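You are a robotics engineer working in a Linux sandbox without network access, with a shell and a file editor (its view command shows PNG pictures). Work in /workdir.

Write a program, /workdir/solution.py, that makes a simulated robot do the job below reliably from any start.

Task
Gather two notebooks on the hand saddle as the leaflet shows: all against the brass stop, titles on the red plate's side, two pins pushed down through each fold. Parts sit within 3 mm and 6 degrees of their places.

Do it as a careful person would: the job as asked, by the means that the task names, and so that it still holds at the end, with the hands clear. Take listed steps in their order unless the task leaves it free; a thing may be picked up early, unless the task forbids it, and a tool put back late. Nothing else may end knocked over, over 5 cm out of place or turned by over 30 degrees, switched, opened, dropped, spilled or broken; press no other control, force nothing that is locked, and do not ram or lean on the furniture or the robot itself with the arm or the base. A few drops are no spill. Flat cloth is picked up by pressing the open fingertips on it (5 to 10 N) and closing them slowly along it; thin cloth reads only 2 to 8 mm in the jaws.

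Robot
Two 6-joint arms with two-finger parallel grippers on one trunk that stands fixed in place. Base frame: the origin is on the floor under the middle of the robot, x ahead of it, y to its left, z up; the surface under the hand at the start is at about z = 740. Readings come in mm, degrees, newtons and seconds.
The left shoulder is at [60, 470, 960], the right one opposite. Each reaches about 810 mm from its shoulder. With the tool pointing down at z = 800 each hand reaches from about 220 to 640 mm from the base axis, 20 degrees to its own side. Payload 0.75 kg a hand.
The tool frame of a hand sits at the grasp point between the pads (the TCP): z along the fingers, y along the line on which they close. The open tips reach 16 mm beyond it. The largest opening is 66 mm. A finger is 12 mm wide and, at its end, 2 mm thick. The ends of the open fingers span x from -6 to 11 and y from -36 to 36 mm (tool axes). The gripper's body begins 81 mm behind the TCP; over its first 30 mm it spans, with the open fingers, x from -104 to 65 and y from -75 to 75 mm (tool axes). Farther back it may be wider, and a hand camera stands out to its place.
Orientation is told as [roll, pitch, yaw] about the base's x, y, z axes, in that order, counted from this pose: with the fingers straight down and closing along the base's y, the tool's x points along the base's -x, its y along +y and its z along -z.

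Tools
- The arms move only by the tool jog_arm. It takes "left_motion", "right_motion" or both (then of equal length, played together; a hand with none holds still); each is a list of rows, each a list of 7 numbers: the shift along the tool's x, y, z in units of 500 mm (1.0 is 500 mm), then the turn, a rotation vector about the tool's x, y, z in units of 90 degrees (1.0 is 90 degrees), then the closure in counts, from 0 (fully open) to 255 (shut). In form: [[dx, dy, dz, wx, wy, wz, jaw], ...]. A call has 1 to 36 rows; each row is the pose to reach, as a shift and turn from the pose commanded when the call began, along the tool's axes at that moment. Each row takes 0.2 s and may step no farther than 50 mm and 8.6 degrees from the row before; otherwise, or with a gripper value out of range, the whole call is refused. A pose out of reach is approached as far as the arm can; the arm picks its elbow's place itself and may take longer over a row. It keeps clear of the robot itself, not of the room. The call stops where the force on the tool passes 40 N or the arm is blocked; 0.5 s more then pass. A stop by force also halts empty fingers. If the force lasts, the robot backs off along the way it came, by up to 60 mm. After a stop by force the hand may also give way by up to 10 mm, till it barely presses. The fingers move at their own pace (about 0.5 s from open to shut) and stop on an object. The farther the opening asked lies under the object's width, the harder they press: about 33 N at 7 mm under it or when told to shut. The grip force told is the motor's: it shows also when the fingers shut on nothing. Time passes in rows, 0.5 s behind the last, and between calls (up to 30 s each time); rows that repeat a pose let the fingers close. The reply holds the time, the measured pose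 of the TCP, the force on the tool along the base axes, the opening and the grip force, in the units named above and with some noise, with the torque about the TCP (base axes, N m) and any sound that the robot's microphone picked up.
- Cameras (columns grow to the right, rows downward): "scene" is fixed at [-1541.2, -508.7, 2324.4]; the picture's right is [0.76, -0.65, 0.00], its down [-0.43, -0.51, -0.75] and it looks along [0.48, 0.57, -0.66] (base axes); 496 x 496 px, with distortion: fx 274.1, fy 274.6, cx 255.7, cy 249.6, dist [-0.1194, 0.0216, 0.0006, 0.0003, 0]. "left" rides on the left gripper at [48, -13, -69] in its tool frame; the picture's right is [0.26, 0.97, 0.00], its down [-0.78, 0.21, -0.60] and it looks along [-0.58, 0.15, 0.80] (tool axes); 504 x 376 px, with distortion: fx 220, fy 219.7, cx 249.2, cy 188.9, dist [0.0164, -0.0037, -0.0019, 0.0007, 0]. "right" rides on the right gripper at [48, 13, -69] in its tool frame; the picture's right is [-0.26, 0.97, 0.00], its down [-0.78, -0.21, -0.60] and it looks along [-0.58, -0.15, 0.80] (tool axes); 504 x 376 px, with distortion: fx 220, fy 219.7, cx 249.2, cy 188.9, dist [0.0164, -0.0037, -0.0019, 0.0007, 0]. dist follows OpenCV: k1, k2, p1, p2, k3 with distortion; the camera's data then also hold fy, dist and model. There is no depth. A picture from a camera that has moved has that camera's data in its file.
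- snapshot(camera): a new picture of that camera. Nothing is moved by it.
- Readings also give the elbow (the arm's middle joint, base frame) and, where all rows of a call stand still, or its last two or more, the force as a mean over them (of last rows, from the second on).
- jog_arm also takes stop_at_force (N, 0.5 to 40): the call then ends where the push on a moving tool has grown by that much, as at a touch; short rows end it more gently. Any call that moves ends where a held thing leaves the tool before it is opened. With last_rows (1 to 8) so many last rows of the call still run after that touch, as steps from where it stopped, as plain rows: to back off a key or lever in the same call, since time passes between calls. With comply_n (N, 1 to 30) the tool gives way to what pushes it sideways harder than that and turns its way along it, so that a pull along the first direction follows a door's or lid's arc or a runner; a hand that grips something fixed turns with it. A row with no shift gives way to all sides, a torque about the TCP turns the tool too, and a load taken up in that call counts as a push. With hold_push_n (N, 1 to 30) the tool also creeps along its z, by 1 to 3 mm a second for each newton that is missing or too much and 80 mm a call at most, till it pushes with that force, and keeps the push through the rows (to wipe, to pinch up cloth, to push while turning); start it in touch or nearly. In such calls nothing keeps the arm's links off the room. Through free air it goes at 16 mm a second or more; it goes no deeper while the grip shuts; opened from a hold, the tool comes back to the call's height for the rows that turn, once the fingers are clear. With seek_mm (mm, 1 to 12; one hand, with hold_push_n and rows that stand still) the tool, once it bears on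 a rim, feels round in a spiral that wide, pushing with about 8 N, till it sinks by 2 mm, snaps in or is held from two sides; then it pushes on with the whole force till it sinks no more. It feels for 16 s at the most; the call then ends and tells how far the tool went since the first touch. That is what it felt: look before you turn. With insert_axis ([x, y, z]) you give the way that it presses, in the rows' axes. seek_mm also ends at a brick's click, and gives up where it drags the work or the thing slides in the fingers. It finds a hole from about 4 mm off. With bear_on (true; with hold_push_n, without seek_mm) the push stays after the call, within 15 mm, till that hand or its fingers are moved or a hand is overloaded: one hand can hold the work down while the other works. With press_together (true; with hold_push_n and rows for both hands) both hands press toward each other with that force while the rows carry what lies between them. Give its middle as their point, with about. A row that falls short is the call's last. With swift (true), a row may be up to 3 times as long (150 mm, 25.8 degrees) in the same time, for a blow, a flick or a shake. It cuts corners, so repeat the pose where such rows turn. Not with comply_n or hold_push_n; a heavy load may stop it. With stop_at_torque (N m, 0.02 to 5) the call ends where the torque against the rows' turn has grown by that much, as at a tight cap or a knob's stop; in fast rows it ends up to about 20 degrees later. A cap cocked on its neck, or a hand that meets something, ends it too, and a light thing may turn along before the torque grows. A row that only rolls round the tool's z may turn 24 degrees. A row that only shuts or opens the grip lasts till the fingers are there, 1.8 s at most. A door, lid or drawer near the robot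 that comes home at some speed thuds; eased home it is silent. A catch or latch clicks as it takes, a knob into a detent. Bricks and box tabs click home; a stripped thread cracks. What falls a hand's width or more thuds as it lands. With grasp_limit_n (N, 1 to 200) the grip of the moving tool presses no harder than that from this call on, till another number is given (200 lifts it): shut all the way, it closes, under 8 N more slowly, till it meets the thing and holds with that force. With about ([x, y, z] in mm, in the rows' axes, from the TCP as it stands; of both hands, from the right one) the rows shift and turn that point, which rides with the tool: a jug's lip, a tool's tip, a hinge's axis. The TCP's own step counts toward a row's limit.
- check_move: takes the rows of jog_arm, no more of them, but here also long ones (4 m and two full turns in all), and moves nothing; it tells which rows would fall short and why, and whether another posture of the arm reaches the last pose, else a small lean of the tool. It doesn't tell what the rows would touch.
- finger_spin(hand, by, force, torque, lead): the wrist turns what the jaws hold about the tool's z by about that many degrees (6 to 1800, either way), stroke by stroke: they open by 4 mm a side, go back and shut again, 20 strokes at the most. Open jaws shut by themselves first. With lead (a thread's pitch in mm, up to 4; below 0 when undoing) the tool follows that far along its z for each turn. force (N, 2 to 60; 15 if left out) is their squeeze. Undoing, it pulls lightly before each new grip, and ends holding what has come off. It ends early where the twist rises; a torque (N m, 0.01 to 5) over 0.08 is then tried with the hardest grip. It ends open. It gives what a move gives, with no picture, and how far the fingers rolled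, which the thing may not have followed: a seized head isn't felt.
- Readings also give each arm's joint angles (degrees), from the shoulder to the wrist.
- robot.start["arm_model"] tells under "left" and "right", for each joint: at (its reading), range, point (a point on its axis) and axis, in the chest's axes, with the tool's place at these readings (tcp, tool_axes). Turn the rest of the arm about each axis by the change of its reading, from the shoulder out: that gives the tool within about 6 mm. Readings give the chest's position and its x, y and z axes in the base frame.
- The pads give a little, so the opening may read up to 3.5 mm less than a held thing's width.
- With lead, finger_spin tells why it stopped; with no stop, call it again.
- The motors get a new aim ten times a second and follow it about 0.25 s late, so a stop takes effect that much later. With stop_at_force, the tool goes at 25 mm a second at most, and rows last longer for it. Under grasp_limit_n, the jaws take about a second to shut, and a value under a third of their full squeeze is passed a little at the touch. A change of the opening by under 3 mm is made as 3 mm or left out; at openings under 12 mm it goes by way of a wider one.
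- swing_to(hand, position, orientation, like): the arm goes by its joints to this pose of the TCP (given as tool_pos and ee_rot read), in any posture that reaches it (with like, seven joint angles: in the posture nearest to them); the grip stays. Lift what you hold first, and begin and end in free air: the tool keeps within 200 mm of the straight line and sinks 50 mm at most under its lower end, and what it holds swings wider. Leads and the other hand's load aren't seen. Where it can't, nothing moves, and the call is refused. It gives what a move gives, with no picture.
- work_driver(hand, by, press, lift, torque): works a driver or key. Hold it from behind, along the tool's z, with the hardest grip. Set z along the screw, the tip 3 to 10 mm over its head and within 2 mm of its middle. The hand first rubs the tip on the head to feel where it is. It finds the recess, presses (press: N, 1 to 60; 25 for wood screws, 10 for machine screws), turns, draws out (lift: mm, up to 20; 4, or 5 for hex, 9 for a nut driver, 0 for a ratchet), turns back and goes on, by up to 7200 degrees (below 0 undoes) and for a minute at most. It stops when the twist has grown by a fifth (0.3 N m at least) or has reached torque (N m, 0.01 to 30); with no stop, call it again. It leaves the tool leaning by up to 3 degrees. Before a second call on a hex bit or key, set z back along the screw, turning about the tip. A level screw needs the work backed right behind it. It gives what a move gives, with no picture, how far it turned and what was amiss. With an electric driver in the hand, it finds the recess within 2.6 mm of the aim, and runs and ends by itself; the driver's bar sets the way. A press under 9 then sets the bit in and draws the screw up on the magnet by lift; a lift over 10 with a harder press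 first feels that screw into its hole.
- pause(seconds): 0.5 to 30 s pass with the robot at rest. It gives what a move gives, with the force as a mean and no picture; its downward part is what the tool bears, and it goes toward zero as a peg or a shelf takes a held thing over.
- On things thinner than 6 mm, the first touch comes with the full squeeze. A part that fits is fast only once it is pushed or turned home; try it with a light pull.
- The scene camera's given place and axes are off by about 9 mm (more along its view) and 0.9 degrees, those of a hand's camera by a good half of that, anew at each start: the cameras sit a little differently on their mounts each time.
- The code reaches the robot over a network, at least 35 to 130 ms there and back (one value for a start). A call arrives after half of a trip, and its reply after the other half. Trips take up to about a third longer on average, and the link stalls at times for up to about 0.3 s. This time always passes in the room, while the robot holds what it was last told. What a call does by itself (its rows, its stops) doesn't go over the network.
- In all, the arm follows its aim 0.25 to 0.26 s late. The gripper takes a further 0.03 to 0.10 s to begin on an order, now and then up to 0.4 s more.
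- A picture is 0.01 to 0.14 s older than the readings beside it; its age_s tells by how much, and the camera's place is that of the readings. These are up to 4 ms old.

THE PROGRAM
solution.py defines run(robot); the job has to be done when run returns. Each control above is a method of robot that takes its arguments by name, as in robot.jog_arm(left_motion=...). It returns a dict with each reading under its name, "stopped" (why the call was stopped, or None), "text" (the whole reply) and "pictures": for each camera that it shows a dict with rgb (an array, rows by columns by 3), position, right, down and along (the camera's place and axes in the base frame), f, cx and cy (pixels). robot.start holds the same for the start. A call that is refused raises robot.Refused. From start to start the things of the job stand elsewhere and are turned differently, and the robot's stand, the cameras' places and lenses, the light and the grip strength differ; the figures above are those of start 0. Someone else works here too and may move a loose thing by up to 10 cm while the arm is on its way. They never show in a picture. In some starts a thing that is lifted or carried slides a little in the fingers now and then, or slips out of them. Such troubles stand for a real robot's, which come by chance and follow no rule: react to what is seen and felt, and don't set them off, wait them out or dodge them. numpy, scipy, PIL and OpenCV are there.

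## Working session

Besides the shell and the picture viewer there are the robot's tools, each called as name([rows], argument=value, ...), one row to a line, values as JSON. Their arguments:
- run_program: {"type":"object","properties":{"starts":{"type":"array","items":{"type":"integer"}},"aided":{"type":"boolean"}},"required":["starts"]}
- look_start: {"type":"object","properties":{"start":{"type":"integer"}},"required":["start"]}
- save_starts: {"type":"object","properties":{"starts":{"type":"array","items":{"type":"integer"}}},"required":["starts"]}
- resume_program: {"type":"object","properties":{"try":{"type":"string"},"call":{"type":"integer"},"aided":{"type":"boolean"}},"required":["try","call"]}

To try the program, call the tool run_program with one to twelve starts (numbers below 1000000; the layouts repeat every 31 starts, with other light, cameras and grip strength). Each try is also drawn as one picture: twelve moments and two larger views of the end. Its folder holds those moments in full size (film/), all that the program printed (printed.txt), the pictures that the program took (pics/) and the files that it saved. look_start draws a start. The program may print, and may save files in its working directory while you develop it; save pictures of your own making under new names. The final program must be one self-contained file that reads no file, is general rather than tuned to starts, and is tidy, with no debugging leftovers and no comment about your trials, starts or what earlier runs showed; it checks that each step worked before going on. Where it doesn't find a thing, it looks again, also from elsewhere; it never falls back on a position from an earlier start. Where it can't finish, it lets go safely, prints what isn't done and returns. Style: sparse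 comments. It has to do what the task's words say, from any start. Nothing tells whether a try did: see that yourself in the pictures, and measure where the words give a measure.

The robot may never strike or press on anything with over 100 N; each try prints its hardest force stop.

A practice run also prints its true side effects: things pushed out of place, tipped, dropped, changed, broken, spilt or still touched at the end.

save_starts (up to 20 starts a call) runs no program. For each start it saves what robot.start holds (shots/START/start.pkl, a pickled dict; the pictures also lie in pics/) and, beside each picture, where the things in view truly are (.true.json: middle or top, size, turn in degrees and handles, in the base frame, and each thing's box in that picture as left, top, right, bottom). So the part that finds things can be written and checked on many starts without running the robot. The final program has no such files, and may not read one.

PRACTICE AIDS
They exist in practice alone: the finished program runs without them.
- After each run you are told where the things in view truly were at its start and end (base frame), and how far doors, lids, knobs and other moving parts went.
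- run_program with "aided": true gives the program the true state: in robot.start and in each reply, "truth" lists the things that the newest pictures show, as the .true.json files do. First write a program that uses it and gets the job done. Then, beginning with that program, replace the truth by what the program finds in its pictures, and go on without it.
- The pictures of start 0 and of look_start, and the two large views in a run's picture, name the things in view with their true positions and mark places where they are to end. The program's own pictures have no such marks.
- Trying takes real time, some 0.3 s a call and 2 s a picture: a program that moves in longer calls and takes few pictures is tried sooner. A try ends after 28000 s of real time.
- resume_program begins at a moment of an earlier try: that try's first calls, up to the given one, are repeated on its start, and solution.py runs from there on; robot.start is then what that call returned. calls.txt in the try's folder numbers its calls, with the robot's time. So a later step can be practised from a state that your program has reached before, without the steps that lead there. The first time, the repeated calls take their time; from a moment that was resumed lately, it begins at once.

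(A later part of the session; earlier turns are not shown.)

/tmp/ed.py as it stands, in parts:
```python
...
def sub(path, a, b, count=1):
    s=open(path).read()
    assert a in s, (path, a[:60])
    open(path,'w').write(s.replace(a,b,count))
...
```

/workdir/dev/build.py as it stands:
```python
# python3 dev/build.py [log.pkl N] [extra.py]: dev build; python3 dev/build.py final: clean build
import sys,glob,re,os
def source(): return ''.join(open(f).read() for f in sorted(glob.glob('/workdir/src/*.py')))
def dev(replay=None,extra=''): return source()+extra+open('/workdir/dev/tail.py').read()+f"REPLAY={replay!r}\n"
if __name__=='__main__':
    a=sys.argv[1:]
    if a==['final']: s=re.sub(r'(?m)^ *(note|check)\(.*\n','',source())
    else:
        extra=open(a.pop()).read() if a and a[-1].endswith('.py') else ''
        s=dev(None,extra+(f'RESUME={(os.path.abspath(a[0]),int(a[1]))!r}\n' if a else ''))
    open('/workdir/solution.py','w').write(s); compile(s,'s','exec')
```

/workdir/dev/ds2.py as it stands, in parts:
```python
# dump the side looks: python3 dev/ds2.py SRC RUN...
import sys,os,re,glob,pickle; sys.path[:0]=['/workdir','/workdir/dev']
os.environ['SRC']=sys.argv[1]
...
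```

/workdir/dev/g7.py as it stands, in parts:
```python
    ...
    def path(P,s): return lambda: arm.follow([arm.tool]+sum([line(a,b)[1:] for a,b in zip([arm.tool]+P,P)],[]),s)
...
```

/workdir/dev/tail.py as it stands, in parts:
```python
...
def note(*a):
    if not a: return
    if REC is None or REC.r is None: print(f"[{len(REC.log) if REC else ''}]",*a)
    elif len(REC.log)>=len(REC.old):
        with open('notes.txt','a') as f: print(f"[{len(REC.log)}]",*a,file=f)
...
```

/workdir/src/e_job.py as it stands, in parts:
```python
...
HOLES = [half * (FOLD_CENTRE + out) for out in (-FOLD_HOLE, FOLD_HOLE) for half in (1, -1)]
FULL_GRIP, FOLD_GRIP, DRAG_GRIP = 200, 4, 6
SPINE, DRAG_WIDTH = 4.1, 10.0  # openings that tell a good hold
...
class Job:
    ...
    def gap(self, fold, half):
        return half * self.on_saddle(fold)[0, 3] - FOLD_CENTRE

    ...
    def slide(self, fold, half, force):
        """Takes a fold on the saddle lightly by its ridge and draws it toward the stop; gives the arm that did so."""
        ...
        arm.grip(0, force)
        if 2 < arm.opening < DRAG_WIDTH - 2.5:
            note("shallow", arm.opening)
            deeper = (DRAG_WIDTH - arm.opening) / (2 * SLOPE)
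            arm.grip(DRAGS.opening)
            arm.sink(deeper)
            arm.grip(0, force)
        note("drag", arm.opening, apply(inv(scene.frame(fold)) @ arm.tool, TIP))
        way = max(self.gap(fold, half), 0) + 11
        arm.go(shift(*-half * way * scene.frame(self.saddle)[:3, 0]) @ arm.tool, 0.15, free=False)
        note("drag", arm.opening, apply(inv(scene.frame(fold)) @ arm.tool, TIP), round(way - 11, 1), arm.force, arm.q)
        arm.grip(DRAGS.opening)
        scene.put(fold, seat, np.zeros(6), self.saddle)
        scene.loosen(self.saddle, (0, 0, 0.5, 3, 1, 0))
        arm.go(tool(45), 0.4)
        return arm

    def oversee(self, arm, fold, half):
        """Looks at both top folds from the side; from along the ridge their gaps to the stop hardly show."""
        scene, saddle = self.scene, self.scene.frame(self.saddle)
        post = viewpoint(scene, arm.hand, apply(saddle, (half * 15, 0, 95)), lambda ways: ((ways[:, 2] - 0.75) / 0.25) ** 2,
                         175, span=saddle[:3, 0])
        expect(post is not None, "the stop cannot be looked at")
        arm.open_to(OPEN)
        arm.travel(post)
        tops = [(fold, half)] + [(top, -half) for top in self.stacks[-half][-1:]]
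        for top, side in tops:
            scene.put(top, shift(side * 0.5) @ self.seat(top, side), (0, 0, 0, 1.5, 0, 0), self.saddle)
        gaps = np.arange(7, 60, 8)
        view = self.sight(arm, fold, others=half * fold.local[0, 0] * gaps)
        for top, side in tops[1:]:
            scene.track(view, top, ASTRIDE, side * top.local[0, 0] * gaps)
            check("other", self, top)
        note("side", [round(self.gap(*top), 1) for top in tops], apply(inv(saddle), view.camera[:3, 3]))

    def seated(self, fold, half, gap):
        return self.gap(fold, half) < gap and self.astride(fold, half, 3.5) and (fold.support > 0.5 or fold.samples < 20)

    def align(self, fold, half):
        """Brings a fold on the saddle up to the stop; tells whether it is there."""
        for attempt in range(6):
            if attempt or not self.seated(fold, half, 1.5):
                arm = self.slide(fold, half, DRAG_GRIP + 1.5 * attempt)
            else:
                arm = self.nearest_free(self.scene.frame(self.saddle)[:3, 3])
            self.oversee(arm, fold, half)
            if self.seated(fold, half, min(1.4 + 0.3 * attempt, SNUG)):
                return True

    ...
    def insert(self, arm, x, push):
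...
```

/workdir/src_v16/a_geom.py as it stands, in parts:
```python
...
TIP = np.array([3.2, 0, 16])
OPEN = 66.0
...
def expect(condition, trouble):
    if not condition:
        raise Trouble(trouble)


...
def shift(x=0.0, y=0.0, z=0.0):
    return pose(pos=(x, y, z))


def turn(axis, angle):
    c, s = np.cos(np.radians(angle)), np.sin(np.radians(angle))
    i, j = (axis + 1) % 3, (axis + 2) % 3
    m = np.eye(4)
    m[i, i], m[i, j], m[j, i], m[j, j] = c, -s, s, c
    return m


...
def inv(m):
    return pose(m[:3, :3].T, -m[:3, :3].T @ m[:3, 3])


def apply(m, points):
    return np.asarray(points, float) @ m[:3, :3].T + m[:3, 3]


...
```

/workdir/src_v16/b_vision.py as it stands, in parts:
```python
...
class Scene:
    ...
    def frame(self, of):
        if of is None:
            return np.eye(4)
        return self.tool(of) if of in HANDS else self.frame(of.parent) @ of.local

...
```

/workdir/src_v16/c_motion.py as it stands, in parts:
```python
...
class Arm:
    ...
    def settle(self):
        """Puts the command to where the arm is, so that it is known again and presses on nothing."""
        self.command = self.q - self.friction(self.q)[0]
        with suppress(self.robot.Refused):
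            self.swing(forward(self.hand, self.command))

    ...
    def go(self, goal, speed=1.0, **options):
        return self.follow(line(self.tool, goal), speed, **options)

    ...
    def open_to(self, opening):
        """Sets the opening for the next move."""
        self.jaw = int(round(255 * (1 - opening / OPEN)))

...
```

```bash
cd /workdir && cat src/c_motion.py && sed -n 215,265p src/d_plan.py
```

```text
# ---------------------------------------------------------------- moving

def box_points(corners):
    low, high = corners.min(0), corners.max(0)
    points = grid(*[np.linspace(a, b, int(np.ceil((b - a) / 24)) + 1) for a, b in zip(low, high)])
    return points[((points == low) | (points == high)).any(1)]


BODY = np.concatenate([box_points(box) for box in BODY_BOXES])
HAND_HULLS = [hull(box) for box in BODY_BOXES] + [hull(np.concatenate(finger_hulls(36)))]
FOREARM_HULL = hull(grid((-45, 45), (-45, 45), (-40, FOREARM)))
ASTRAY = np.array([9, 9, 9, 35, 35, 35])
PIN_AXIS = grid([0], [0], np.linspace(-PIN_LENGTH, 0, 5))
FOLD_RIM = np.concatenate([leaf_points(np.linspace(-70, 70, 8), (0, 43, 86)), leaf_points((-70, 70), (21, 65))])


def finger_points(opening, count=9):
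    pieces = finger_hulls(opening)
    blades = [piece[:4] + t * (piece[4:] - piece[:4]) for piece in pieces[::2] for t in np.linspace(0, 1, count)]
    return np.concatenate(blades + pieces[1::2])


def arm_points(hand, tool):
    """Points along the forearm's underside."""
    _, elbow, wrist, _ = links(hand, joints(hand, tool))
    return np.linspace(elbow[:3, 3], wrist[:3, 3], 8) - (0, 0, 40)


def arm_solids(hand, tool):
    return [(tool, h) for h in HAND_HULLS] + [(links(hand, joints(hand, tool))[1], FOREARM_HULL)]


class Obstacles:
    def __init__(self, solids):
        planes = [np.c_[h[:, :3] @ m[:3, :3].T, h[:, 3] - h[:, :3] @ m[:3, :3].T @ m[:3, 3]] for m, h in solids]
        self.starts = np.cumsum([0] + [len(p) for p in planes[:-1]])
        self.planes = np.concatenate(planes)

    def each(self, points):
        return np.maximum.reduceat(points @ self.planes[:, :3].T + self.planes[:, 3], self.starts, 1)

    def distance(self, points):
        """Least distance to any of the solids; those far from the points' middle are passed over."""
        middle = points.mean(0)
        rough = self.each(middle[None])[0]
        near = np.flatnonzero(rough < rough.min() + np.linalg.norm(points - middle, axis=1).max())
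        ends = np.r_[self.starts[1:], len(self.planes)]
        return min((self.planes[a:b, :3] @ points.T + self.planes[a:b, 3:]).max(0).min()
                   for a, b in zip(self.starts[near], ends[near]))


def drawn_in(hand, path):
    """The poses, shifted toward the shoulder as far as the arm's reach and its wrist demand."""
    path = np.array(path)
    for _ in range(60):
        far = (stretch(hand, path) > REACH + 2.5) | (joints(hand, path)[:, 4] > JOINT_HIGH[4] - 7)
        far[[0, -1]] = False
        if not far.any():
            break
        path[far, :3, 3] -= 3 * unit(wrist_offset(hand, path[far]) * (1, 1, 0))
    return path


def arc(hand, start, goal, bulge, long_way):
    """Poses on a bowed arc about the shoulder, with the tool turning about the vertical."""
    centre = shoulder(hand) * (1, 1, 0)
    a, b = (np.array([np.hypot(*p[:2]), np.arctan2(p[1], p[0]), p[2]]) for p in (start[:3, 3] - centre, goal[:3, 3] - centre))
    change = goal[:3, :3] @ start[:3, :3].T
    yaw = np.degrees(np.arctan2(change[1, 0] - change[0, 1], change[0, 0] + change[1, 1]))
    yaw -= np.copysign(360, yaw) * long_way
    rest = Rotation.from_matrix(turn(2, -yaw)[:3, :3] @ change).as_rotvec()
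    length = np.linalg.norm(goal[:3, 3] - start[:3, 3]) + 2 * abs(bulge)
    t = np.linspace(0, 1, int(max(length / 15, abs(yaw) / 5, np.linalg.norm(rest) * 15)) + 2)[:, None]
    radius, angle, z = (a + t * (b - a) + np.sin(np.pi * t) * (bulge, 0, 0)).T
    path = np.tile(np.eye(4), (len(t), 1, 1))
    path[:, :3, :3] = (Rotation.from_euler("z", t * yaw, degrees=True) * Rotation.from_rotvec(t * rest)).as_matrix() @ start[:3, :3]
    path[:, :3, 3] = centre + np.c_[radius * np.cos(angle), radius * np.sin(angle), z]
    return list(path)


def by_joints(hand, start, goal):
    ends = joints(hand, drawn_in(hand, [start, start, goal, goal])[1:3])
    return [forward(hand, q) for q in np.linspace(*ends, int(np.abs(ends[1] - ends[0]).max() / 3) + 2)]


def passage(hand, start, goal, points, obstacles):
    """Poses that lead up, over and down to the goal, as low and as straight as is safe."""
    def room(m):
        return obstacles.distance(np.r_[apply(m, points), arm_points(hand, m)])

    goal = within_reach(hand, goal)
    least, lowest = np.minimum([room(start) - 2, room(goal) - 2], 8), max(min(start[2, 3], goal[2, 3]), 820)
    ways = [(rise / 40 + extra, lowest + rise, shape) for rise in np.arange(0, max(1101 - lowest, 1), 20)
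            for extra, shape in ((0, (0, 0)), (1, (-50, 0)), (1.5, (45, 0)), (2, (-110, 0)), (3, (0, 1)), (4, (-70, 1)), (12, None))]
    best = (np.inf, None)
    for cost, height, shape in sorted(ways, key=lambda way: way[0]):
        if cost >= best[0]:
            break
        ends = [raised(m, max(height - m[2, 3], 0)) for m in (start, goal)]
        over = arc(hand, *ends, *shape) if shape else by_joints(hand, *ends)
        legs = line(start, ends[0])[:-1], over, line(ends[1], goal)[1:]
        path = drawn_in(hand, sum(legs, []))
        q = joints(hand, path)
        cost += 40 * (np.abs(np.diff(q, axis=0)).max() > 25 or ((q < JOINT_LOW) | (q > JOINT_HIGH))[1:-1].any())
        wanted = np.repeat((least[0], 22, least[1]), [len(leg) for leg in legs])
        for k in np.argsort(np.arange(len(path)) % 5, kind="stable"):
            if cost < best[0]:
                cost += (max(wanted[k] - room(path[k]), 0) / 9) ** 2
        best = min(best, (cost, path), key=lambda way: way[0])
    note("passage", round(best[0], 1), best[1][:, 2, 3].max().round(), len(best[1])) if best[0] > 6 else 0
    return list(best[1])


def line(start, goal):
    step = untwist(inv(start) @ goal)
    count = int(max(np.linalg.norm(step[3:]) / 8, np.linalg.norm(step[:3]) / 3)) + 2
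    return [blend(start, goal, t) for t in np.linspace(0, 1, count)]


def raised(m, height):
    return shift(z=height) @ m


class Arm:
    """One arm. Its joints rest within a band of friction round their command, so commands lead by that much."""

    SAG = np.array([0, 0.16, 0.14, 0, 0.3, 0])
    BAND, BAND_LOAD = np.array([0.19, 0.1, 0.18, 0.18, 0.3, 0.18]), np.array([0, 0.11, 0.035, 0, 0, 0])

    def __init__(self, robot, scene, hand):
        self.robot, self.scene, self.hand = robot, scene, hand
        self.nominal_mount = inv(read_pose(robot.start, hand)) @ camera_pose(robot.start["pictures"][hand])
        self.command, self.bias, self.jaw, self.held, self.width = None, np.zeros(6), 0, None, 0.0
        self.read(robot.start)

    def read(self, reply):
        self.reply = reply
        for hand in HANDS:
            self.scene.readings[hand] = joints(hand, read_pose(reply, hand))
            self.scene.openings[hand] = reply[hand + "_opening"]
        return reply

    @property
    def q(self):
        return self.scene.readings[self.hand]

    @property
    def tool(self):
        return self.scene.tool(self.hand)

    @property
    def opening(self):
        return self.scene.openings[self.hand]

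    @property
    def holds(self):
        return self.jaw == 255 and self.opening >= self.width / 2 - 0.3

    @property
    def force(self):
        return np.array(self.reply[self.hand + "_wrist_force"])

    def friction(self, q):
        """Middle and half width of the band in which reading minus command lies."""
        load = gravity_load(self.hand, q)
        return self.SAG * load + self.bias, self.BAND + self.BAND_LOAD * np.abs(load)

    def snap(self):
        picture = self.robot.snapshot(camera=self.hand)["pictures"][self.hand]
        self.scene.readings[self.hand] = joints(self.hand, camera_pose(picture) @ inv(self.nominal_mount))
        view = View(self.hand, picture, dict(self.scene.readings), dict(self.scene.openings))
        if self.hand in self.scene.mounts:
            view.mask_fingers(self.scene.mounts[self.hand])
        return view

    def swing(self, m):
        angles = Rotation.from_matrix((m @ inv(DOWN))[:3, :3]).as_euler("xyz", degrees=True)
        q = joints(self.hand, m)
        self.read(self.robot.swing_to(hand=self.hand, position=m[:3, 3].tolist(), orientation=angles.tolist(),
                                      like=np.insert(q, 2, 0).tolist()))
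        self.command = q

    def settle(self):
        """Puts the command to where the arm is, so that it is known again and presses on nothing."""
        self.command = self.q - self.friction(self.q)[0]
        with suppress(self.robot.Refused):
            self.swing(forward(self.hand, self.command))

    def play(self, commands, **options):
        """Sends joint commands as rows; tells whether they all ran."""
        poses, commands = [forward(self.hand, self.command)], np.clip(commands, JOINT_LOW + 1, JOINT_HIGH - 1)
        for m in (forward(self.hand, q) for q in commands):
            last, step = poses[-1], untwist(inv(poses[-1]) @ m)
            count = int(max(np.linalg.norm(step[:3]) / 8, np.linalg.norm(step[3:]) / 46)) + 1
            poses += [blend(last, m, (k + 1) / count) for k in range(count)]
        for first in range(0, len(poses) - 1, 36):
            part = poses[first:first + 37]
            steps = [untwist(inv(part[0]) @ m) for m in part[1:]]
            rows = [(s[3:] / 500).tolist() + (s[:3] / 90).tolist() + [self.jaw] for s in steps]
            self.read(self.robot.jog_arm(**{self.hand + "_motion": rows}, **options))
            stopped = self.reply["stopped"] or ""
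            astray = np.abs(untwist(inv(forward(self.hand, self.q)) @ part[-1]) / ASTRAY).max() > 1
            if stopped or astray:
                note("ASTRAY", self.q, commands[-1]) if not stopped else 0
                self.width = np.inf if "left the tool" in stopped else self.width
                for thing in self.scene.things[:2] if "force" in stopped else ():
                    self.scene.loosen(thing, (0, 0, 0.7, 3, 3, 0))
                self.settle()
                return False
        self.command = commands[-1]
        return True

    def follow(self, path, speed=1.0, free=True, **options):
        """Moves through true tool poses; speed 1 is about 130 mm or 33 degrees a second."""
        track = np.array([self.q] + [self.scene.joints_for(self.hand, within_reach(self.hand, m)) for m in path[1:]])
        steps = [untwist(inv(a) @ b) for a, b in zip(path, path[1:])]
        run = np.r_[0, np.cumsum([max(np.linalg.norm(s[3:]) / 26, np.linalg.norm(s[:3]) / 6.5) + 1e-6 for s in steps])]
        count = int(run[-1] / speed) + 2
        ease = np.linspace(0, 1, count + 1)
        ease -= np.sin(2 * np.pi * ease) / (2 * np.pi) * min(0.6, 3 / count)
        track = np.array([np.interp(ease * run[-1], run, column) for column in track.T]).T
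        way, mark, commands = np.zeros(6), self.q.copy(), []
        middle, band = self.friction(self.q)
        lead = np.clip((self.command - self.q + middle) / band, -1, 1) * (np.ptp(track, axis=0) > 0.06)
        for q in track[1:]:
            moved = np.abs(q - mark) > 0.06
            way[moved] = lead[moved] = np.sign(q - mark)[moved]
            mark[moved] = q[moved]
            middle, band = self.friction(q)
            commands.append(q - middle + band * lead)
        before = self.q
        if not self.play(commands + commands[-1:], **options):
            return False
        miss = (self.q - track[-1]) * (free and stretch(self.hand, path[-1]) < 590)
        if np.abs(miss).max() > 1.2:
            note("resync", self.hand, miss)
            self.settle()
        else:
            self.bias += 0.25 * miss * ((np.abs(self.q - before) > 1) & (way != 0))
        return True

    def go(self, goal, speed=1.0, **options):
        return self.follow(line(self.tool, goal), speed, **options)

    def step(self, change, urge):
        """Turns the joints by small angles and leaves the command in the middle of their friction."""
        target = self.q + change
        middle, band = self.friction(target)
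        done = self.play([target - middle + (band + urge) * np.sign(change)] * 3 + [target - middle])
        self.bias += done * ((np.arange(6) != 1) | (change != 0)) * 0.2 * np.clip(self.q - target, -0.4, 0.4)
        return done

    def trim(self, goal, point=TIP, tolerance=(1.0, 1.0, 2.5), tries=4, axes=np.eye(3)):
        """Small joint steps that bring a point of the tool to its goal, within a tolerance along each of the axes."""
        scale = np.r_[1.6 / np.array(tolerance), np.full(3, 0.6), 0.4]

        def error(q):
            m = self.scene.tool(self.hand, q)
            return scale * np.r_[axes @ (apply(m, point) - apply(goal, point)),
                                 Rotation.from_matrix(m[:3, :3] @ goal[:3, :3].T).as_rotvec(degrees=True),
                                 max(stretch(self.hand, forward(self.hand, q)) - STEADY_REACH - 2, 0)]

        urge = np.zeros(6)
        for _ in range(tries):
            before, wanted = self.q, -error(self.q)
            miss = wanted[:3] / scale[:3]
            if np.linalg.norm(miss[:2] / tolerance[:2]) < 1 and abs(miss[2]) < tolerance[2]:
                break
            jac = np.array([error(self.q + d * 0.01) + wanted for d in np.eye(6)]).T * 100
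            used = np.array([1, abs(miss[2]) > max(3.3, tolerance[2]), 1, 1, 1, 1], float)
            for _ in range(2):
                change = used * np.linalg.solve((jac * used).T @ (jac * used) + np.eye(6), (jac * used).T @ wanted)
                used *= np.abs(change) > 0.04
            if not self.step(change * used, urge):
                break
            stuck = (self.q - before)[1] * np.sign(change[1]) < 0.4 * abs(change[1])
            urge[1] = (urge[1] + 0.15) * (stuck and used[1])

    def sink_axes(self, place):
        """Rows of axes at a place; turning the shoulder alone moves a point there along the third."""
        out = unit(place - shoulder(self.hand))
        across = unit(np.cross((0, 0, 1), out))
        return np.array([out, across, np.cross(out, across)])

    def sink(self, depth):
        """Lowers the tool by the shoulder alone, the steadiest way to go straight down at the shoulder's height."""
        lever = np.linalg.norm((self.tool[:3, 3] - shoulder(self.hand))[:2])
        middle, band = self.friction(self.q)
        command = self.q - middle
        command[1] += band[1] + np.degrees(depth / lever)
        return self.play([command] * 2)

    def open_to(self, opening):
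        """Sets the opening for the next move."""
        self.jaw = int(round(255 * (1 - opening / OPEN)))

    def grip(self, opening, force=None):
        self.open_to(opening)
        self.play([self.command] * (7 if force else 3), **({"grasp_limit_n": force} if force else {}))

    def points(self):
        """The hand and what it holds, in the tool's frame."""
        parts = [BODY, finger_points(self.opening)]
        if self.held:
            parts.append(apply(self.held.local, PIN_AXIS if self.held.kind == "pin" else FOLD_RIM))
        return np.concatenate(parts)

    def travel(self, goal, speed=1.0):
        other = HANDS[self.hand == "left"]
        obstacles = Obstacles(self.scene.solids([self.held]) + arm_solids(other, self.scene.tool(other)))
        expect(self.follow(passage(self.hand, self.tool, goal, self.points(), obstacles), speed),
               f"the {self.hand} arm was stopped on its way")
    tools, rest = place @ PIN_GRASPS[row], Obstacles(scene.solids([pin]))
    beside = Obstacles(scene.solids([pin] + [t for t in scene.things if t.kind in FOLDS and t.parent]))
    costs = np.maximum(strain(hand, tools, margin), strain(hand, raised(tools, rise), margin))
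    costs = costs + stretch(hand, tools) / 60 - min(stretch(hand, tools)) / 60
    best = (np.inf, None)
    for k in np.argsort(costs):
        if costs[k] >= best[0]:
            break
        room = clearance(hand, raised(tools[k], 3 * (place[2, 2] < 0.5)), PIN_OPENING, rest, beside) + 3
        best = min(best, (costs[k] + crowding(room), tools[k]), key=lambda option: option[0])
    return best


def pin_frame(scene, pin):
    """A pin's pose; one that stands in its block counts as upright."""
    return scene.frame(pin) if pin.stray else shift(*scene.frame(pin)[:3, 3])


def plan_pin(scene, pins, seat):
    """The cheapest cost, hand, pin, lean and tool poses for taking it and for pushing it into the seat."""
    best = (np.inf, None, None, None, None, None)
    for hand in HANDS:
        for row, lean in enumerate(PIN_LEANS):
            cost, push = best_pin_grasp(scene, hand, None, seat, row, 50, PUSH_MARGIN)
            cost += ((lean - 20) / 20) ** 2
            for pin in pins if cost < best[0] else ():
                more, take = best_pin_grasp(scene, hand, pin, pin_frame(scene, pin), row, 25, 0)
                if cost + more < best[0]:
                    best = (cost + more, hand, pin, row, take, push)
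    return best


def viewpoint(scene, hand, target, wish, distance, solids=(), span=(0, 0, 0)):
    """A free tool pose whose camera sees the target from about the direction that wish rates lowest, with span across its picture."""
    rows = grid(np.arange(0, 360, 15), (12, 24, 38, 52, 66, 80, 89), (0.85, 1, 1.25, 1.6, 2), np.arange(0, 360, 30))
    aim = Rotation.from_euler("ZYZ", np.c_[rows[:, 0], 270 - rows[:, 1], rows[:, 3]], degrees=True).as_matrix()
    toward = -aim[:, :, 2]
    cameras = np.tile(np.eye(4), (len(rows), 1, 1))
    cameras[:, :3, :3], cameras[:, :3, 3] = aim @ turn(0, -10)[:3, :3], target + toward * rows[:, 2:3] * distance
    tools = cameras @ inv(scene.mounts[hand])
    costs = wish(toward) + strain(hand, tools) + (np.log(rows[:, 2]) / 0.25) ** 2 + ((span @ aim * (0, 2.5, 5)) ** 2).sum(1)
    costs += np.linalg.norm(joints(hand, tools) - scene.readings[hand], axis=1) / 120 + 1.5 * (tools[:, 2, 2] > -0.35)
    obstacles = Obstacles(scene.solids() + list(solids))
    screens, points = Obstacles(list(solids)) if solids else None, np.r_[BODY, finger_points(OPEN)]
    for k in np.argsort(costs)[:min(np.isfinite(costs).sum(), 1500)]:
        if obstacles.distance(np.r_[apply(tools[k], points), arm_points(hand, tools[k])]) < 32:
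            continue
        if screens and screens.distance(np.linspace(cameras[k, :3, 3], target, 15)[:-2]) < 6:
            continue
        return tools[k]
    return None
```

```bash
cd /workdir && cat > /tmp/ed1.py <<'EOF'
import sys; sys.path.insert(0,'/workdir/dev')
from ed import *
E='/workdir/src/e_job.py'; D='/workdir/src/d_plan.py'
sub(D,'''def viewpoint(scene, hand, target, wish, distance, solids=(), span=(0, 0, 0)):
    """A free tool pose whose camera sees the target from about the direction that wish rates lowest, with span across its picture."""''',
'''def viewpoint(scene, hand, target, wish, distance, solids=(), span=(0, 0, 0), dip=10):
    """A free tool pose whose camera sees the target from about the direction that wish rates lowest.

    The target shows dip degrees above the picture's middle, and span runs across the picture.
    """''')
sub(D,'aim @ turn(0, -10)[:3, :3]','aim @ turn(0, -dip)[:3, :3]')
sub(E,'''                         175, span=saddle[:3, 0])
        expect(post is not None, "the stop cannot be looked at")
        arm.open_to(OPEN)
''','''                         185, span=saddle[:3, 0], dip=21)
        expect(post is not None, "the stop cannot be looked at")
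        arm.open_to(14)
''')
sub(E,'''        way = max(self.gap(fold, half), 0) + 11
        arm.go(shift(*-half * way * scene.frame(self.saddle)[:3, 0]) @ arm.tool, 0.15, free=False)
        note("drag", arm.opening, apply(inv(scene.frame(fold)) @ arm.tool, TIP), round(way - 11, 1), arm.force, arm.q)
''','''        start, way, inward = arm.tool, max(self.gap(fold, half), 0), -half * scene.frame(self.saddle)[:3, 0]
        for lead in (11, 21, 31):  # the soft arm trails its command
            arm.go(shift(*(way + lead) * inward) @ start, 0.15, free=False)
            come = (arm.tool - start)[:3, 3] @ inward
            note("dragged", arm.opening, round(way, 1), round(come, 1), arm.force)
            arm.settle()
            if come > way + 1.5 or arm.opening < 2:
                break
''')
sub(E,'''        for attempt in range(6):
            if attempt or not self.seated(fold, half, 1.5):
                arm = self.slide(fold, half, DRAG_GRIP + 1.5 * attempt)''','''        for attempt, force in enumerate(DRAG_GRIPS):
            if attempt or not self.seated(fold, half, 1.5):
                arm = self.slide(fold, half, force)''')
sub(E,'FULL_GRIP, FOLD_GRIP, DRAG_GRIP = 200, 4, 6','FULL_GRIP, FOLD_GRIP, DRAG_GRIPS = 200, 4, (6, 6, 8, 4.5, 10, 6)')
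EOF
python3 /tmp/ed1.py && cat dev/t10.py && cat dev/tail.py | head -120
```

```text
import sys; sys.path[:0]=['.','dev']
src=open('dev/t2.py').read().split("if __name__")[0]; exec(src)
for s in map(int,sys.argv[1:]):
    sc,job=load(s); S=sc.frame(job.saddle); o=[]; import pickle; sc.mounts=pickle.load(open("/tmp/mounts.pkl","rb"))
    for layer,colours in enumerate(LAYERS):
        for half in (-1,1):
            f=[t for t in sc.things if t.colour==colours[half>0] and t.parent is None][0]
            seat=shift(half*74,0,SEAT_HEIGHTS[layer])
            if layer in (0,3):
                sc.put(f,shift(half*28)@seat,np.ones(6),job.saddle)
                p=Planner(sc,f).carry(sc.frame(f),[(0,S@seat)],DRAGS,WORST)
                o.append('FAIL' if not p.hand else f"{p.hand[0]}{p.cost:.0f}")
                if p.hand and not layer:
                    sc.readings[p.hand]=joints(p.hand,raised(p.tool,45))
                    m=viewpoint(sc,p.hand,apply(S,(half*15,0,95)),lambda w:((w[:,2]-.75)/.25)**2,175,span=S[:3,0]); c=inv(S)@m@sc.mounts[p.hand]
                    o.append(f"{c[:3,3].round().astype(int)}r{c[0,0]:.1f}")
            sc.put(f,seat,np.ones(6),job.saddle)
    pins=[t for t in sc.things if t.kind=='pin']
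    for x in HOLES:
        r=plan_pin(sc,pins,S@shift(x,0,PIN_SEAT_Z)); o.append(f"P{r[1] and r[1][0]}{r[0]:.0f}")
    print(s,*o,flush=True)

# ---- dev harness
import pickle, os, sys, traceback, time
np.set_printoptions(suppress=True,precision=1,linewidth=200,floatmode='fixed')
REC=None
np.set_printoptions(legacy='1.25')
def odd(job,thing):
    o=[f'{t.colour}{t.support:.2f}/{t.samples}' for t in job.scene.things if t is not thing and t.tracked and t.parent not in HANDS and t.samples>=20 and t.support<.45]
    return ['odd']+o if o else []
def note(*a):
    if not a: return
    if REC is None or REC.r is None: print(f"[{len(REC.log) if REC else ''}]",*a)
    elif len(REC.log)>=len(REC.old):
        with open('notes.txt','a') as f: print(f"[{len(REC.log)}]",*a,file=f)
def describe(g):
    if g is None: return ''
    z=-g[:3,2]; return f"along{np.degrees(np.arcsin(z[0])):.0f} across{np.degrees(np.arctan2(z[1],z[2])):.0f} off{apply(g,TIP)[0]:.0f} cam{np.sign(g[0,0]):+.0f}"
def true_thing(thing,sc):
    c=apply(sc.frame(thing),(0,0,{'saddle':72,'pin':-30,'board':5}.get(thing.kind,43)))
    L=[x for x in REC.truth if x['name'].endswith(thing.kind) and (thing.kind in('saddle','board') or thing.colour in x['name'])]
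    return min(L,key=lambda x:np.linalg.norm(x['centre']-c)) if L else None
def check(tag,job,thing):
    sc=job.scene; S=sc.frame(job.saddle); m=inv(S)@sc.frame(thing); k={'pin':-30}.get(thing.kind,43)
    o=f"{tag} {thing.colour} sup{thing.support:.2f}/{thing.samples} S{job.saddle.support:.2f}/{job.saddle.samples} est{apply(m,(0,0,k))} rpy{(Rotation.from_matrix(m[:3,:3]).as_euler('xyz',degrees=True)+90)%180-90}"
    t,s=true_thing(thing,sc),true_thing(job.saddle,sc)
    if t and s:
        yaw=s['yaw']+180*(np.cos(np.radians(s['yaw']-heading(S)))<0)
        o+=f" true{apply(inv(standing(*s['centre'][:2],yaw)),t['centre'])} y{(t['yaw']-yaw+90)%180-90:.0f} t{t['tilt']}"
    if t and thing.parent in HANDS: o+=f" hand{apply(inv(sc.tool(thing.parent)),t['centre'])}"
    for h in HANDS:
        if job.arms[h].held: o+=f" F{job.arms[h].force} o{job.arms[h].opening}"
    note(o)
    if HOOK: HOOK(tag,job,thing)
HOOK=globals().get('HOOK')
def verdict(T):
    S=[x for x in T if x['name'].endswith('saddle')]
    if not S: return 'no saddle'
    B=inv(standing(*S[0]['centre'][:2],S[0]['yaw'])); good=0; bad=[]
    for x in T:
        c=apply(B,x['centre']); n=x['name']; dy=(x.get('yaw',0)-S[0]['yaw']+180)%360-180
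        if n.endswith('register pin'): e=min(np.linalg.norm(c-(a,0,127)) for a in(-109,-39,39,109)); a=x['tilt']
        elif 'folded' in n:
            z=dict(white=84,yellow=88,blue=92).get(n.split()[0],96); xs=dict(teal=[-74],purple=[74]).get(n.split()[0],[-74,74])
            e=min(np.linalg.norm(c-(a,0,z)) for a in xs); a=max(x['tilt'],abs(dy if z==96 else (dy+90)%180-90))
        else: continue
        if e<2.4 and a<5: good+=1
        else: bad.append(f"{n.split()[0]}{c.round().astype(int)}a{a:.0f}")
    return f"GOOD {good} bad {' '.join(bad[:4])}"
def _pack(r):
    r=dict(r)
    if r.get('pictures'): r['pictures']={k:dict(v,rgb=cv2.imencode('.png',np.asarray(v['rgb']))[1]) for k,v in r['pictures'].items()}
    return r
def _unpack(r):
    r=dict(r)
    if r.get('pictures'): r['pictures']={k:dict(v,rgb=cv2.imdecode(v['rgb'],1)) for k,v in r['pictures'].items()}
    return r
class EndOfLog(BaseException): pass
class Recorder:
    def __init__(s,robot,old=None,n=None):
        s.r=robot; s.log=[]; s.old=old['log'][:n] if old else []; s.truth=[]
        s.start=_unpack(old['start']) if old else robot.start
        s.Refused=robot.Refused if robot else type('Refused',(Exception,),{})
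    def __getattr__(s,name):
        def call(**kw):
            def is_trim(n,kw):
                r=kw.get('left_motion') or kw.get('right_motion'); return n=='jog_arm' and len(r) in(2,4) and np.allclose(r[0],r[1])
            def key(n,kw):
                r=kw.get('left_motion') or kw.get('right_motion')
                return (n,kw.get('camera')) if not r else ('left_motion' in kw,is_trim(n,kw),r[0][6],'grasp_limit_n' in kw)
            k=len(s.log); j=k
            while j<len(s.old) and key(*s.old[j][:2])!=key(name,kw) and s.old[j][0]!='snapshot' and not(is_trim(name,kw)): j+=1
            if j<len(s.old) and key(*s.old[j][:2])==key(name,kw) or j==len(s.old): s.log+=s.old[k:j]; k=j
            if k<len(s.old) and name=='jog_arm' and key(*s.old[k][:2])!=key(name,kw):
                return [e[2] for e in s.log if e[0]!='snapshot' and not isinstance(e[2],str)][-1]
            if k<len(s.old):
                if s.old[k][0]!=name: print('DIVERGED at',k,s.old[k][0],name); raise EndOfLog
                s.log.append(s.old[k]); r=s.old[k][2]
                if isinstance(r,str): raise s.Refused(r)
                r=_unpack(r)
            else:
                if s.r is None: raise EndOfLog
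                try: r=getattr(s.r,name)(**kw)
                except s.Refused as e: s.log.append((name,kw,str(e))); note('REFUSED',name,e); raise
                s.log.append((name,kw,_pack(r)))
            if r.get('stopped'): note('STOPPED',r['stopped'])
            if r.get('truth') and name=='snapshot':
                t=r['truth']; s.truth=t['things'] if isinstance(t,dict) else t
            return r
        return call
_follow=Arm.follow
def _fo(self,*a,**k):
    if REC.old and len(REC.log)>=len(REC.old) and not getattr(self,'live',0):
        self.live=1; self.bias=np.zeros(6); self.settle()
    return _follow(self,*a,**k)
Arm.follow=_fo
STATES={}
def get_state(job):
    sc=job.scene; T=sc.things; ix=lambda t:T.index(t) if isinstance(t,Thing) else t
    return copy.deepcopy(dict(scene={k:v for k,v in vars(sc).items() if k!='things'},things=[{k:ix(v) for k,v in vars(t).items() if k!='shape'} for t in T],
        arms={h:{k:ix(v) for k,v in vars(a).items() if k not in('robot','scene','reply')} for h,a in job.arms.items()},stacks={h:[ix(t) for t in s] for h,s in job.stacks.items()},pins=[ix(t) for t in job.pins],
        rest={k:getattr(job,k) for k in('holes','rounds','levels','pin_lean')}))
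def set_state(job,s):
    sc=job.scene; T=sc.things; ob=lambda i:T[i] if isinstance(i,int) else i
    vars(sc).update(s['scene']); vars(job).update(s['rest'])
    for t,d in zip(T,s['things']): vars(t).update(d); t.parent=ob(t.parent)
    for h,d in s['arms'].items(): a=job.arms[h]; vars(a).update(d); a.held=ob(a.held); a.reply=REC.start
    job.stacks={h:[T[i] for i in v] for h,v in s['stacks'].items()}; job.pins=[T[i] for i in s['pins']]
def _keep(f):
    def g(job,*a):
        STATES.setdefault(len(REC.log),get_state(job)); return f(job,*a)
    return g
Job.gather,Job.fasten=_keep(Job.gather),_keep(Job.fasten)
RESUME=globals().get('RESUME')
def resume(robot):
    log,n=RESUME; old=pickle.load(open(log,'rb')); s=old['states'][n] if 'states' in old else pickle.load(open(log+'.states','rb'))[n]
    REC.start=_unpack(old['start']); REC.log=old['log'][:n]; REC.truth=[]
    init=Job.__init__
    def i2(job,r): init(job,r); set_state(job,s)
    Job.__init__=i2
    def work(job):
```

```bash
cd /workdir && sed -i 's/,175,span=S\[:3,0\])/,185,span=S[:3,0],dip=21)/' dev/t10.py && OMP_NUM_THREADS=1 OPENBLAS_NUM_THREADS=1 timeout 100 python3 dev/t10.py 1 14 24; python3 dev/build.py && cp -r src src_v17
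```

```text
1 r2 [-15 146 209]r1.0 l0 [ 44 110 241]r0.9 r2 l0 Pl1 Pr1 Pl0 Pr0
14 l4 [   0 -145  209]r-1.0 l14 [  30 -145  209]r-1.0 l4 l12 Pl4 Pl2 Pl4 Pl1
24 r0 [-74 133 209]r0.9 l2 [ 27 113 241]r1.0 r0 l2 Pl0 Pl2 Pl0 Pr0
```

run_program(starts=[210,211,222], aided=true)

```text
start 210: the program ran to its end; ended at 1216 s after 678 calls; force stops 0; side effects: none; picture: runs/058_start210/film.png
truly, at the start (base frame, mm): gathering saddle middle [545.0, 62.0, 824.0], turned 66.0 degrees; white folded section middle [317.0, 384.0, 795.0], turned 80.0 degrees; white folded section middle [608.0, -295.0, 795.0], turned -131.0 degrees; yellow folded section middle [357.0, -124.0, 795.0], turned -103.0 degrees; yellow folded section middle [586.0, 354.0, 795.0], turned -103.0 degrees; blue folded section middle [444.0, 332.0, 795.0], turned -88.0 degrees; blue folded section middle [370.0, -257.0, 795.0], turned -173.0 degrees; teal folded cover middle [320.0, 186.0, 795.0], turned 117.0 degrees; purple folded cover middle [477.0, -380.0, 795.0], turned -80.0 degrees; red register pin middle [335.0, 40.0, 782.0], turned -87.0 degrees; red register pin middle [337.0, -10.0, 782.0], turned -87.0 degrees; red register pin middle [390.0, 43.0, 782.0], turned -87.0 degrees; red register pin middle [392.0, -7.0, 782.0], turned -87.0 degrees; gathering board middle [462.0, 23.0, 757.0], turned -87.0 degrees
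truly, at the end (base frame, mm): gathering saddle middle [546.0, 61.0, 824.0], turned 65.0 degrees; white folded section middle [515.0, -6.0, 836.0], turned -115.0 degrees; yellow folded section middle [515.0, -6.0, 840.0], turned -115.0 degrees; blue folded section middle [515.0, -6.0, 844.0], turned 65.0 degrees; teal folded cover middle [515.0, -6.0, 848.0], turned 65.0 degrees; purple folded cover middle [577.0, 129.0, 848.0], turned 65.0 degrees; red register pin middle [529.0, 26.0, 879.0], turned -21.0 degrees; red register pin middle [500.0, -38.0, 879.0], turned -91.0 degrees; address label middle [519.0, 705.0, 816.0], turned -90.0 degrees
truly, parts that move: brown mailer right inner wall turns from 90 (shut) to 0 (open) degrees: -0 at the start, -0 to -0 on the way, -0 at the end; brown mailer right outer wall turns from 90 (shut) to 0 (open) degrees: -0 at the start, -0 to -0 on the way, -0 at the end; brown mailer right front ear turns from 90 (shut) to 0 (open) degrees: -0 at the start, -0 to -0 on the way, -0 at the end; brown mailer right back ear turns from 90 (shut) to 0 (open) degrees: 0 at the start, 0 to 0 on the way, 0 at the end; brown mailer right lid wing turns from 90 (shut) to 0 (open) degrees: 0 at the start, 0 to 0 on the way, 0 at the end
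GOOD 7 bad

start 211: the program ran to its end; ended at 964 s after 606 calls; force stops 0; side effects: none; picture: runs/058_start211/film.png
truly, at the start (base frame, mm): gathering saddle middle [509.0, 48.0, 824.0], turned -88.0 degrees; white folded section middle [333.0, 362.0, 795.0], turned -88.0 degrees; white folded section middle [604.0, -313.0, 795.0], turned 43.0 degrees; yellow folded section middle [329.0, -123.0, 795.0], turned -84.0 degrees; yellow folded section middle [607.0, 418.0, 788.0], turned 117.0 degrees; blue folded section middle [481.0, 438.0, 795.0], turned -83.0 degrees; blue folded section middle [356.0, -278.0, 795.0], turned -88.0 degrees; teal folded cover middle [339.0, 192.0, 795.0], turned -88.0 degrees; purple folded cover middle [460.0, -244.0, 795.0], turned -88.0 degrees; red register pin middle [322.0, 65.0, 782.0], turned -88.0 degrees; red register pin middle [324.0, 15.0, 782.0], turned -88.0 degrees; red register pin middle [377.0, 67.0, 782.0], turned -88.0 degrees; red register pin middle [379.0, 17.0, 782.0], turned -88.0 degrees; gathering board middle [449.0, 46.0, 757.0], turned -88.0 degrees
truly, at the end (base frame, mm): gathering saddle middle [509.0, 47.0, 824.0], turned -88.0 degrees; white folded section middle [506.0, 121.0, 836.0], turned -88.0 degrees; white folded section middle [512.0, -27.0, 836.0], turned 92.0 degrees; yellow folded section middle [512.0, -27.0, 840.0], turned 92.0 degrees; yellow folded section middle [506.0, 121.0, 840.0], turned 92.0 degrees; blue folded section middle [506.0, 121.0, 844.0], turned 92.0 degrees; blue folded section middle [512.0, -27.0, 844.0], turned 92.0 degrees; teal folded cover middle [506.0, 121.0, 848.0], turned -88.0 degrees; purple folded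 cover middle [512.0, -27.0, 848.0], turned -88.0 degrees; red register pin middle [514.0, -62.0, 879.0], turned -105.0 degrees; red register pin middle [508.0, 87.0, 879.0], turned -65.0 degrees; red register pin middle [511.0, 7.0, 879.0], turned -127.0 degrees; red register pin middle [504.0, 156.0, 879.0], turned -65.0 degrees; address label middle [519.0, 705.0, 816.0], turned -90.0 degrees
truly, parts that move: brown mailer right inner wall turns from 90 (shut) to 0 (open) degrees: -0 at the start, -0 to -0 on the way, -0 at the end; brown mailer right outer wall turns from 90 (shut) to 0 (open) degrees: -0 at the start, -0 to -0 on the way, -0 at the end; brown mailer right front ear turns from 90 (shut) to 0 (open) degrees: -0 at the start, -0 to -0 on the way, -0 at the end; brown mailer right back ear turns from 90 (shut) to 0 (open) degrees: 0 at the start, 0 to 0 on the way, 0 at the end; brown mailer right lid wing turns from 90 (shut) to 0 (open) degrees: 0 at the start, 0 to 0 on the way, 0 at the end
GOOD 11 bad

start 222: the program ran to its end; ended at 1502 s after 954 calls; force stops 0; side effects: none; picture: runs/058_start222/film.png
truly, at the start (base frame, mm): gathering saddle middle [578.0, 67.0, 824.0], turned 118.0 degrees; white folded section middle [374.0, 365.0, 795.0], turned -88.0 degrees; white folded section middle [623.0, -238.0, 795.0], turned -92.0 degrees; yellow folded section middle [383.0, -79.0, 795.0], turned 85.0 degrees; yellow folded section middle [646.0, 410.0, 788.0], turned -82.0 degrees; blue folded section middle [504.0, 438.0, 795.0], turned 101.0 degrees; blue folded section middle [361.0, -316.0, 795.0], turned -70.0 degrees; teal folded cover middle [333.0, 169.0, 788.0], turned -97.0 degrees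; purple folded cover middle [513.0, -349.0, 795.0], turned -60.0 degrees; red register pin middle [361.0, 68.0, 782.0], turned -88.0 degrees; red register pin middle [363.0, 18.0, 782.0], turned -88.0 degrees; red register pin middle [416.0, 70.0, 782.0], turned -88.0 degrees; red register pin middle [418.0, 20.0, 782.0], turned -88.0 degrees; gathering board middle [488.0, 48.0, 757.0], turned -88.0 degrees
truly, at the end (base frame, mm): gathering saddle middle [578.0, 67.0, 824.0], turned 118.0 degrees; white folded section middle [543.0, 132.0, 836.0], turned -62.0 degrees; white folded section middle [613.0, 1.0, 836.0], turned -62.0 degrees; yellow folded section middle [613.0, 1.0, 840.0], turned 118.0 degrees; yellow folded section middle [543.0, 133.0, 840.0], turned 118.0 degrees; blue folded section middle [543.0, 132.0, 844.0], turned -62.0 degrees; blue folded section middle [613.0, 1.0, 844.0], turned 118.0 degrees; teal folded cover middle [613.0, 1.0, 848.0], turned 118.0 degrees; purple folded cover middle [543.0, 132.0, 848.0], turned 118.0 degrees; red register pin middle [629.0, -30.0, 879.0], turned -129.0 degrees; red register pin middle [596.0, 32.0, 879.0], turned -38.0 degrees; red register pin middle [559.0, 102.0, 879.0], turned -51.0 degrees
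truly, parts that move: brown mailer right inner wall turns from 90 (shut) to 0 (open) degrees: -0 at the start, -0 to -0 on the way, -0 at the end; brown mailer right outer wall turns from 90 (shut) to 0 (open) degrees: -0 at the start, -0 to -0 on the way, -0 at the end; brown mailer right front ear turns from 90 (shut) to 0 (open) degrees: -0 at the start, -0 to -0 on the way, -0 at the end; brown mailer right back ear turns from 90 (shut) to 0 (open) degrees: 0 at the start, 0 to 0 on the way, 0 at the end
GOOD 8 bad
```

```bash
cd /workdir && python3 dev/s.py 058 | cut -c1-220 | head -60; for s in 210 211 222; do echo == $s; grep -E "dragged|side |TROUBLE|MISS|shallow" runs/058_start$s/notes.txt | cut -c1-130; done
```

```text
058_start210 |19 wR*6>.|37 wR3 pass27 ~4s|68 wL4 ~5s ASTRAY|108 yL5ss|168 yR*6>.|185 yR4 ~6sss|245 bR4 ~7s|276 bL4 ov3 !290 blue section has shifted in fingers!$|318 bL4 ~18s|357 pR6>|375 pL5 pass7 ~7s|413 tL5>|430 tR4 ~
058_start211 |19 wR3 pass20s|57 wL3s|94 yL*7>... LEFT123..|138 yL3s|178 yR6 ~3s ov-13s|225 bR3 ~4s|256 bL4 ~5s|293 tL3ss|342 pR3s|381 PR1 STOP389|431 PL0|486 PR0|523 PL0 MISS MISS END606 cpu81 :: GOOD 11 bad
058_start222 |19 wR*18>...|43 wR14 ~3(18.5/17.7)s|81 wL3 !84 white section is not where it was!$|107 wL5s|141 yL*9>...|169 yL4 ~6ss|215 yR*16> LEFT224....|248 yR14 ~3(20.3/19.9)s|288 bR14 ~6s|325 bL5 ~6(26.6/29.4)s|358 p
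== 210
[63] dragged 6.1 28.3 36.7 [-14.0 -15.3   7.3]
[68] side [0.0] [-76.2 133.1 210.0]
[98] dragged 4.9 20.2 3.8 [-0.3  6.7  7.5]
[100] dragged 4.6 20.2 17.4 [-4.8  7.4  4.5]
[103] dragged 4.6 20.2 18.7 [ 1.8 -0.4  0.0]
[108] side [1.1, -0.0] [ 21.9 114.1 242.3]
[139] dragged 7.1 27.2 14.9 [-6.7  8.5  4.4]
[141] dragged 7.0 27.2 16.5 [-11.8  11.8   5.0]
[143] dragged 4.4 27.2 30.8 [-12.1  13.7   6.9]
[149] side [9.9, 0.4] [ 23.4 112.8 243.0]
[156] shallow 5.4
[160] dragged 12.8 12.2 11.2 [-10.8   9.6   0.5]
[162] dragged 12.6 12.2 14.8 [-2.3  4.5  3.9]
[168] side [-0.0, 0.1] [ 24.6 113.0 241.8]
[212] dragged 9.0 28.4 39.1 [-3.9 -4.1  4.6]
[217] side [6.5, -0.2] [-75.6 132.6 208.7]
[224] shallow 5.8
[228] dragged 11.1 5.6 13.4 [-12.1 -12.6   2.5]
[233] side [3.8, 1.0] [-63.8 103.2 243.1]
[240] dragged 10.5 0.1 7.7 [-11.7 -11.4   3.5]
[245] side [0.0, -0.1] [-77.7 132.3 209.6]
[271] dragged 11.7 28.1 37.1 [-11.5 -12.5   3.3]
[276] side [0.0, -0.1] [-77.9 132.6 209.7]
[290] TROUBLE the blue section has shifted in the fingers
[348] dragged 8.3 29.8 29.1 [-11.6   8.6   3.9]
[350] dragged 8.0 29.8 29.1 [-6.3  7.4  6.3]
[352] dragged 7.7 29.8 29.0 [-15.3  15.1   4.8]
[357] side [-0.2, 0.1] [ 22.3 112.5 241.9]
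[404] dragged 9.7 32.1 32.3 [-8.4  7.2  2.9]
[406] dragged 9.7 32.1 31.4 [11.1  0.7  3.6]
[408] dragged 9.4 32.1 43.2 [-11.8  10.8   3.2]
[413] side [-0.2, 0.1] [ 22.4 113.3 240.9]
[460] dragged 9.5 28.9 37.4 [-11.5 -12.5   3.5]
[465] TROUBLE the teal cover is not where it was
[513] dragged 8.7 2.6 10.2 [-11.2 -11.8   2.4]
[518] side [0.2, 1.7] [-65.9 105.0 241.1]
== 211
[48] shallow 6.2
[52] dragged 7.5 25.0 32.9 [-8.7 -8.4  3.7]
[57] side [0.0] [   8.3 -147.0  210.1]
[85] shallow 6.4
[89] dragged 11.0 22.1 29.6 [-11.9   8.7   3.0]
[94] side [0.0, -0.3] [ -19.0 -114.9  240.6]
[169] shallow 5.7
[173] dragged 10.3 28.6 36.5 [-10.2   8.1   2.5]
[178] side [-0.0, -0.2] [ -20.1 -114.9  241.3]
[208] dragged 11.2 27.3 33.9 [-12.3 -10.4   2.5]
[213] side [13.5, -0.3] [   8.0 -146.6  208.8]
[220] dragged 9.5 9.9 16.8 [-13.0 -11.9   2.8]
[225] side [0.6, 0.0] [  10.4 -113.0  240.9]
[251] dragged 12.1 29.6 35.8 [-14.2 -11.5   3.6]
[256] side [-0.2, -0.3] [   8.3 -147.3  208.8]
[284] shallow 6.2
[288] dragged 10.8 24.8 30.7 [-11.1   9.3   3.8]
[293] side [-0.2, -0.0] [ -18.4 -114.8  240.8]
[321] shallow 5.9
[325] dragged 12.3 29.4 34.7 [-10.4   9.4   3.9]
[330] side [15.5, -0.0] [ -18.7 -114.1  241.0]
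[337] dragged 7.7 15.3 22.4 [-11.5   9.6   1.6]
[342] side [-0.1, 0.2] [ -17.9 -112.5  241.3]
[372] shallow 6.4
[376] dragged 10.6 27.3 33.2 [-14.0 -13.0   2.1]
[381] side [-0.2, 0.1] [   8.1 -146.1  209.3]
[571] MISS [-0.1  0.0]
[577] MISS [-1.2 -0.1]
== 222
[72] shallow 4.5
[76] dragged 8.7 19.6 28.0 [ 12.3 -11.7   0.2]
[81] side [0.8] [ 16.8 141.4 278.6]
[84] TROUBLE the white section is not where it was
[136] dragged 7.8 20.4 26.8 [-9.4  8.8  3.8]
[141] side [0.4, 0.9] [ 42.1 110.9 242.0]
[198] dragged 9.0 28.8 35.9 [-10.5   8.6   3.9]
[203] side [14.3, 2.3] [ 40.5 111.6 243.7]
[210] dragged 6.2 14.3 21.7 [-11.7  10.4   6.1]
[215] side [1.1, 2.5] [ 41.5 113.3 238.6]
[279] shallow 6.2
[283] dragged 10.1 20.4 29.1 [12.4 -9.9 -1.1]
[288] side [-0.8, 1.2] [ 13.1 111.4 241.5]
[316] shallow 7.3
[320] dragged 7.8 26.1 34.8 [ 6.3 -5.1 -3.5]
[325] side [0.4, 1.2] [ 12.6 111.8 240.6]
[353] dragged 9.8 29.5 35.3 [-10.5   8.8   4.2]
[358] side [0.9, 0.6] [ 41.1 111.7 240.6]
[405] dragged 10.4 29.3 35.8 [-11.0   9.5   4.2]
[410] side [0.2, 0.6] [ 41.5 111.7 242.9]
[454] dragged 7.0 19.6 28.1 [ 10.7 -10.5  -1.4]
[459] side [-0.0, 0.4] [ 11.9 113.8 242.9]
[533] MISS [0.0 0.0]
[549] MISS [-1.7  0.1]
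[582] MISS [-2.4 -0.4]
[602] MISS [-1.0 -0.2]
[622] MISS [-3.5  0.2]
[642] MISS [-3.3  1.2]
[664] MISS [-2.4  1.1]
[707] MISS [-3.0  1.0]
[707] TROUBLE a pin does not find its hole
[720] side [0.4, 0.3] [-17.7 146.5 207.0]
[750] TROUBLE no pin is to be seen
[868] MISS [-0.6  0.0]
[898] MISS [-0.6  0.9]
[930] MISS [-0.8  1.2]
```

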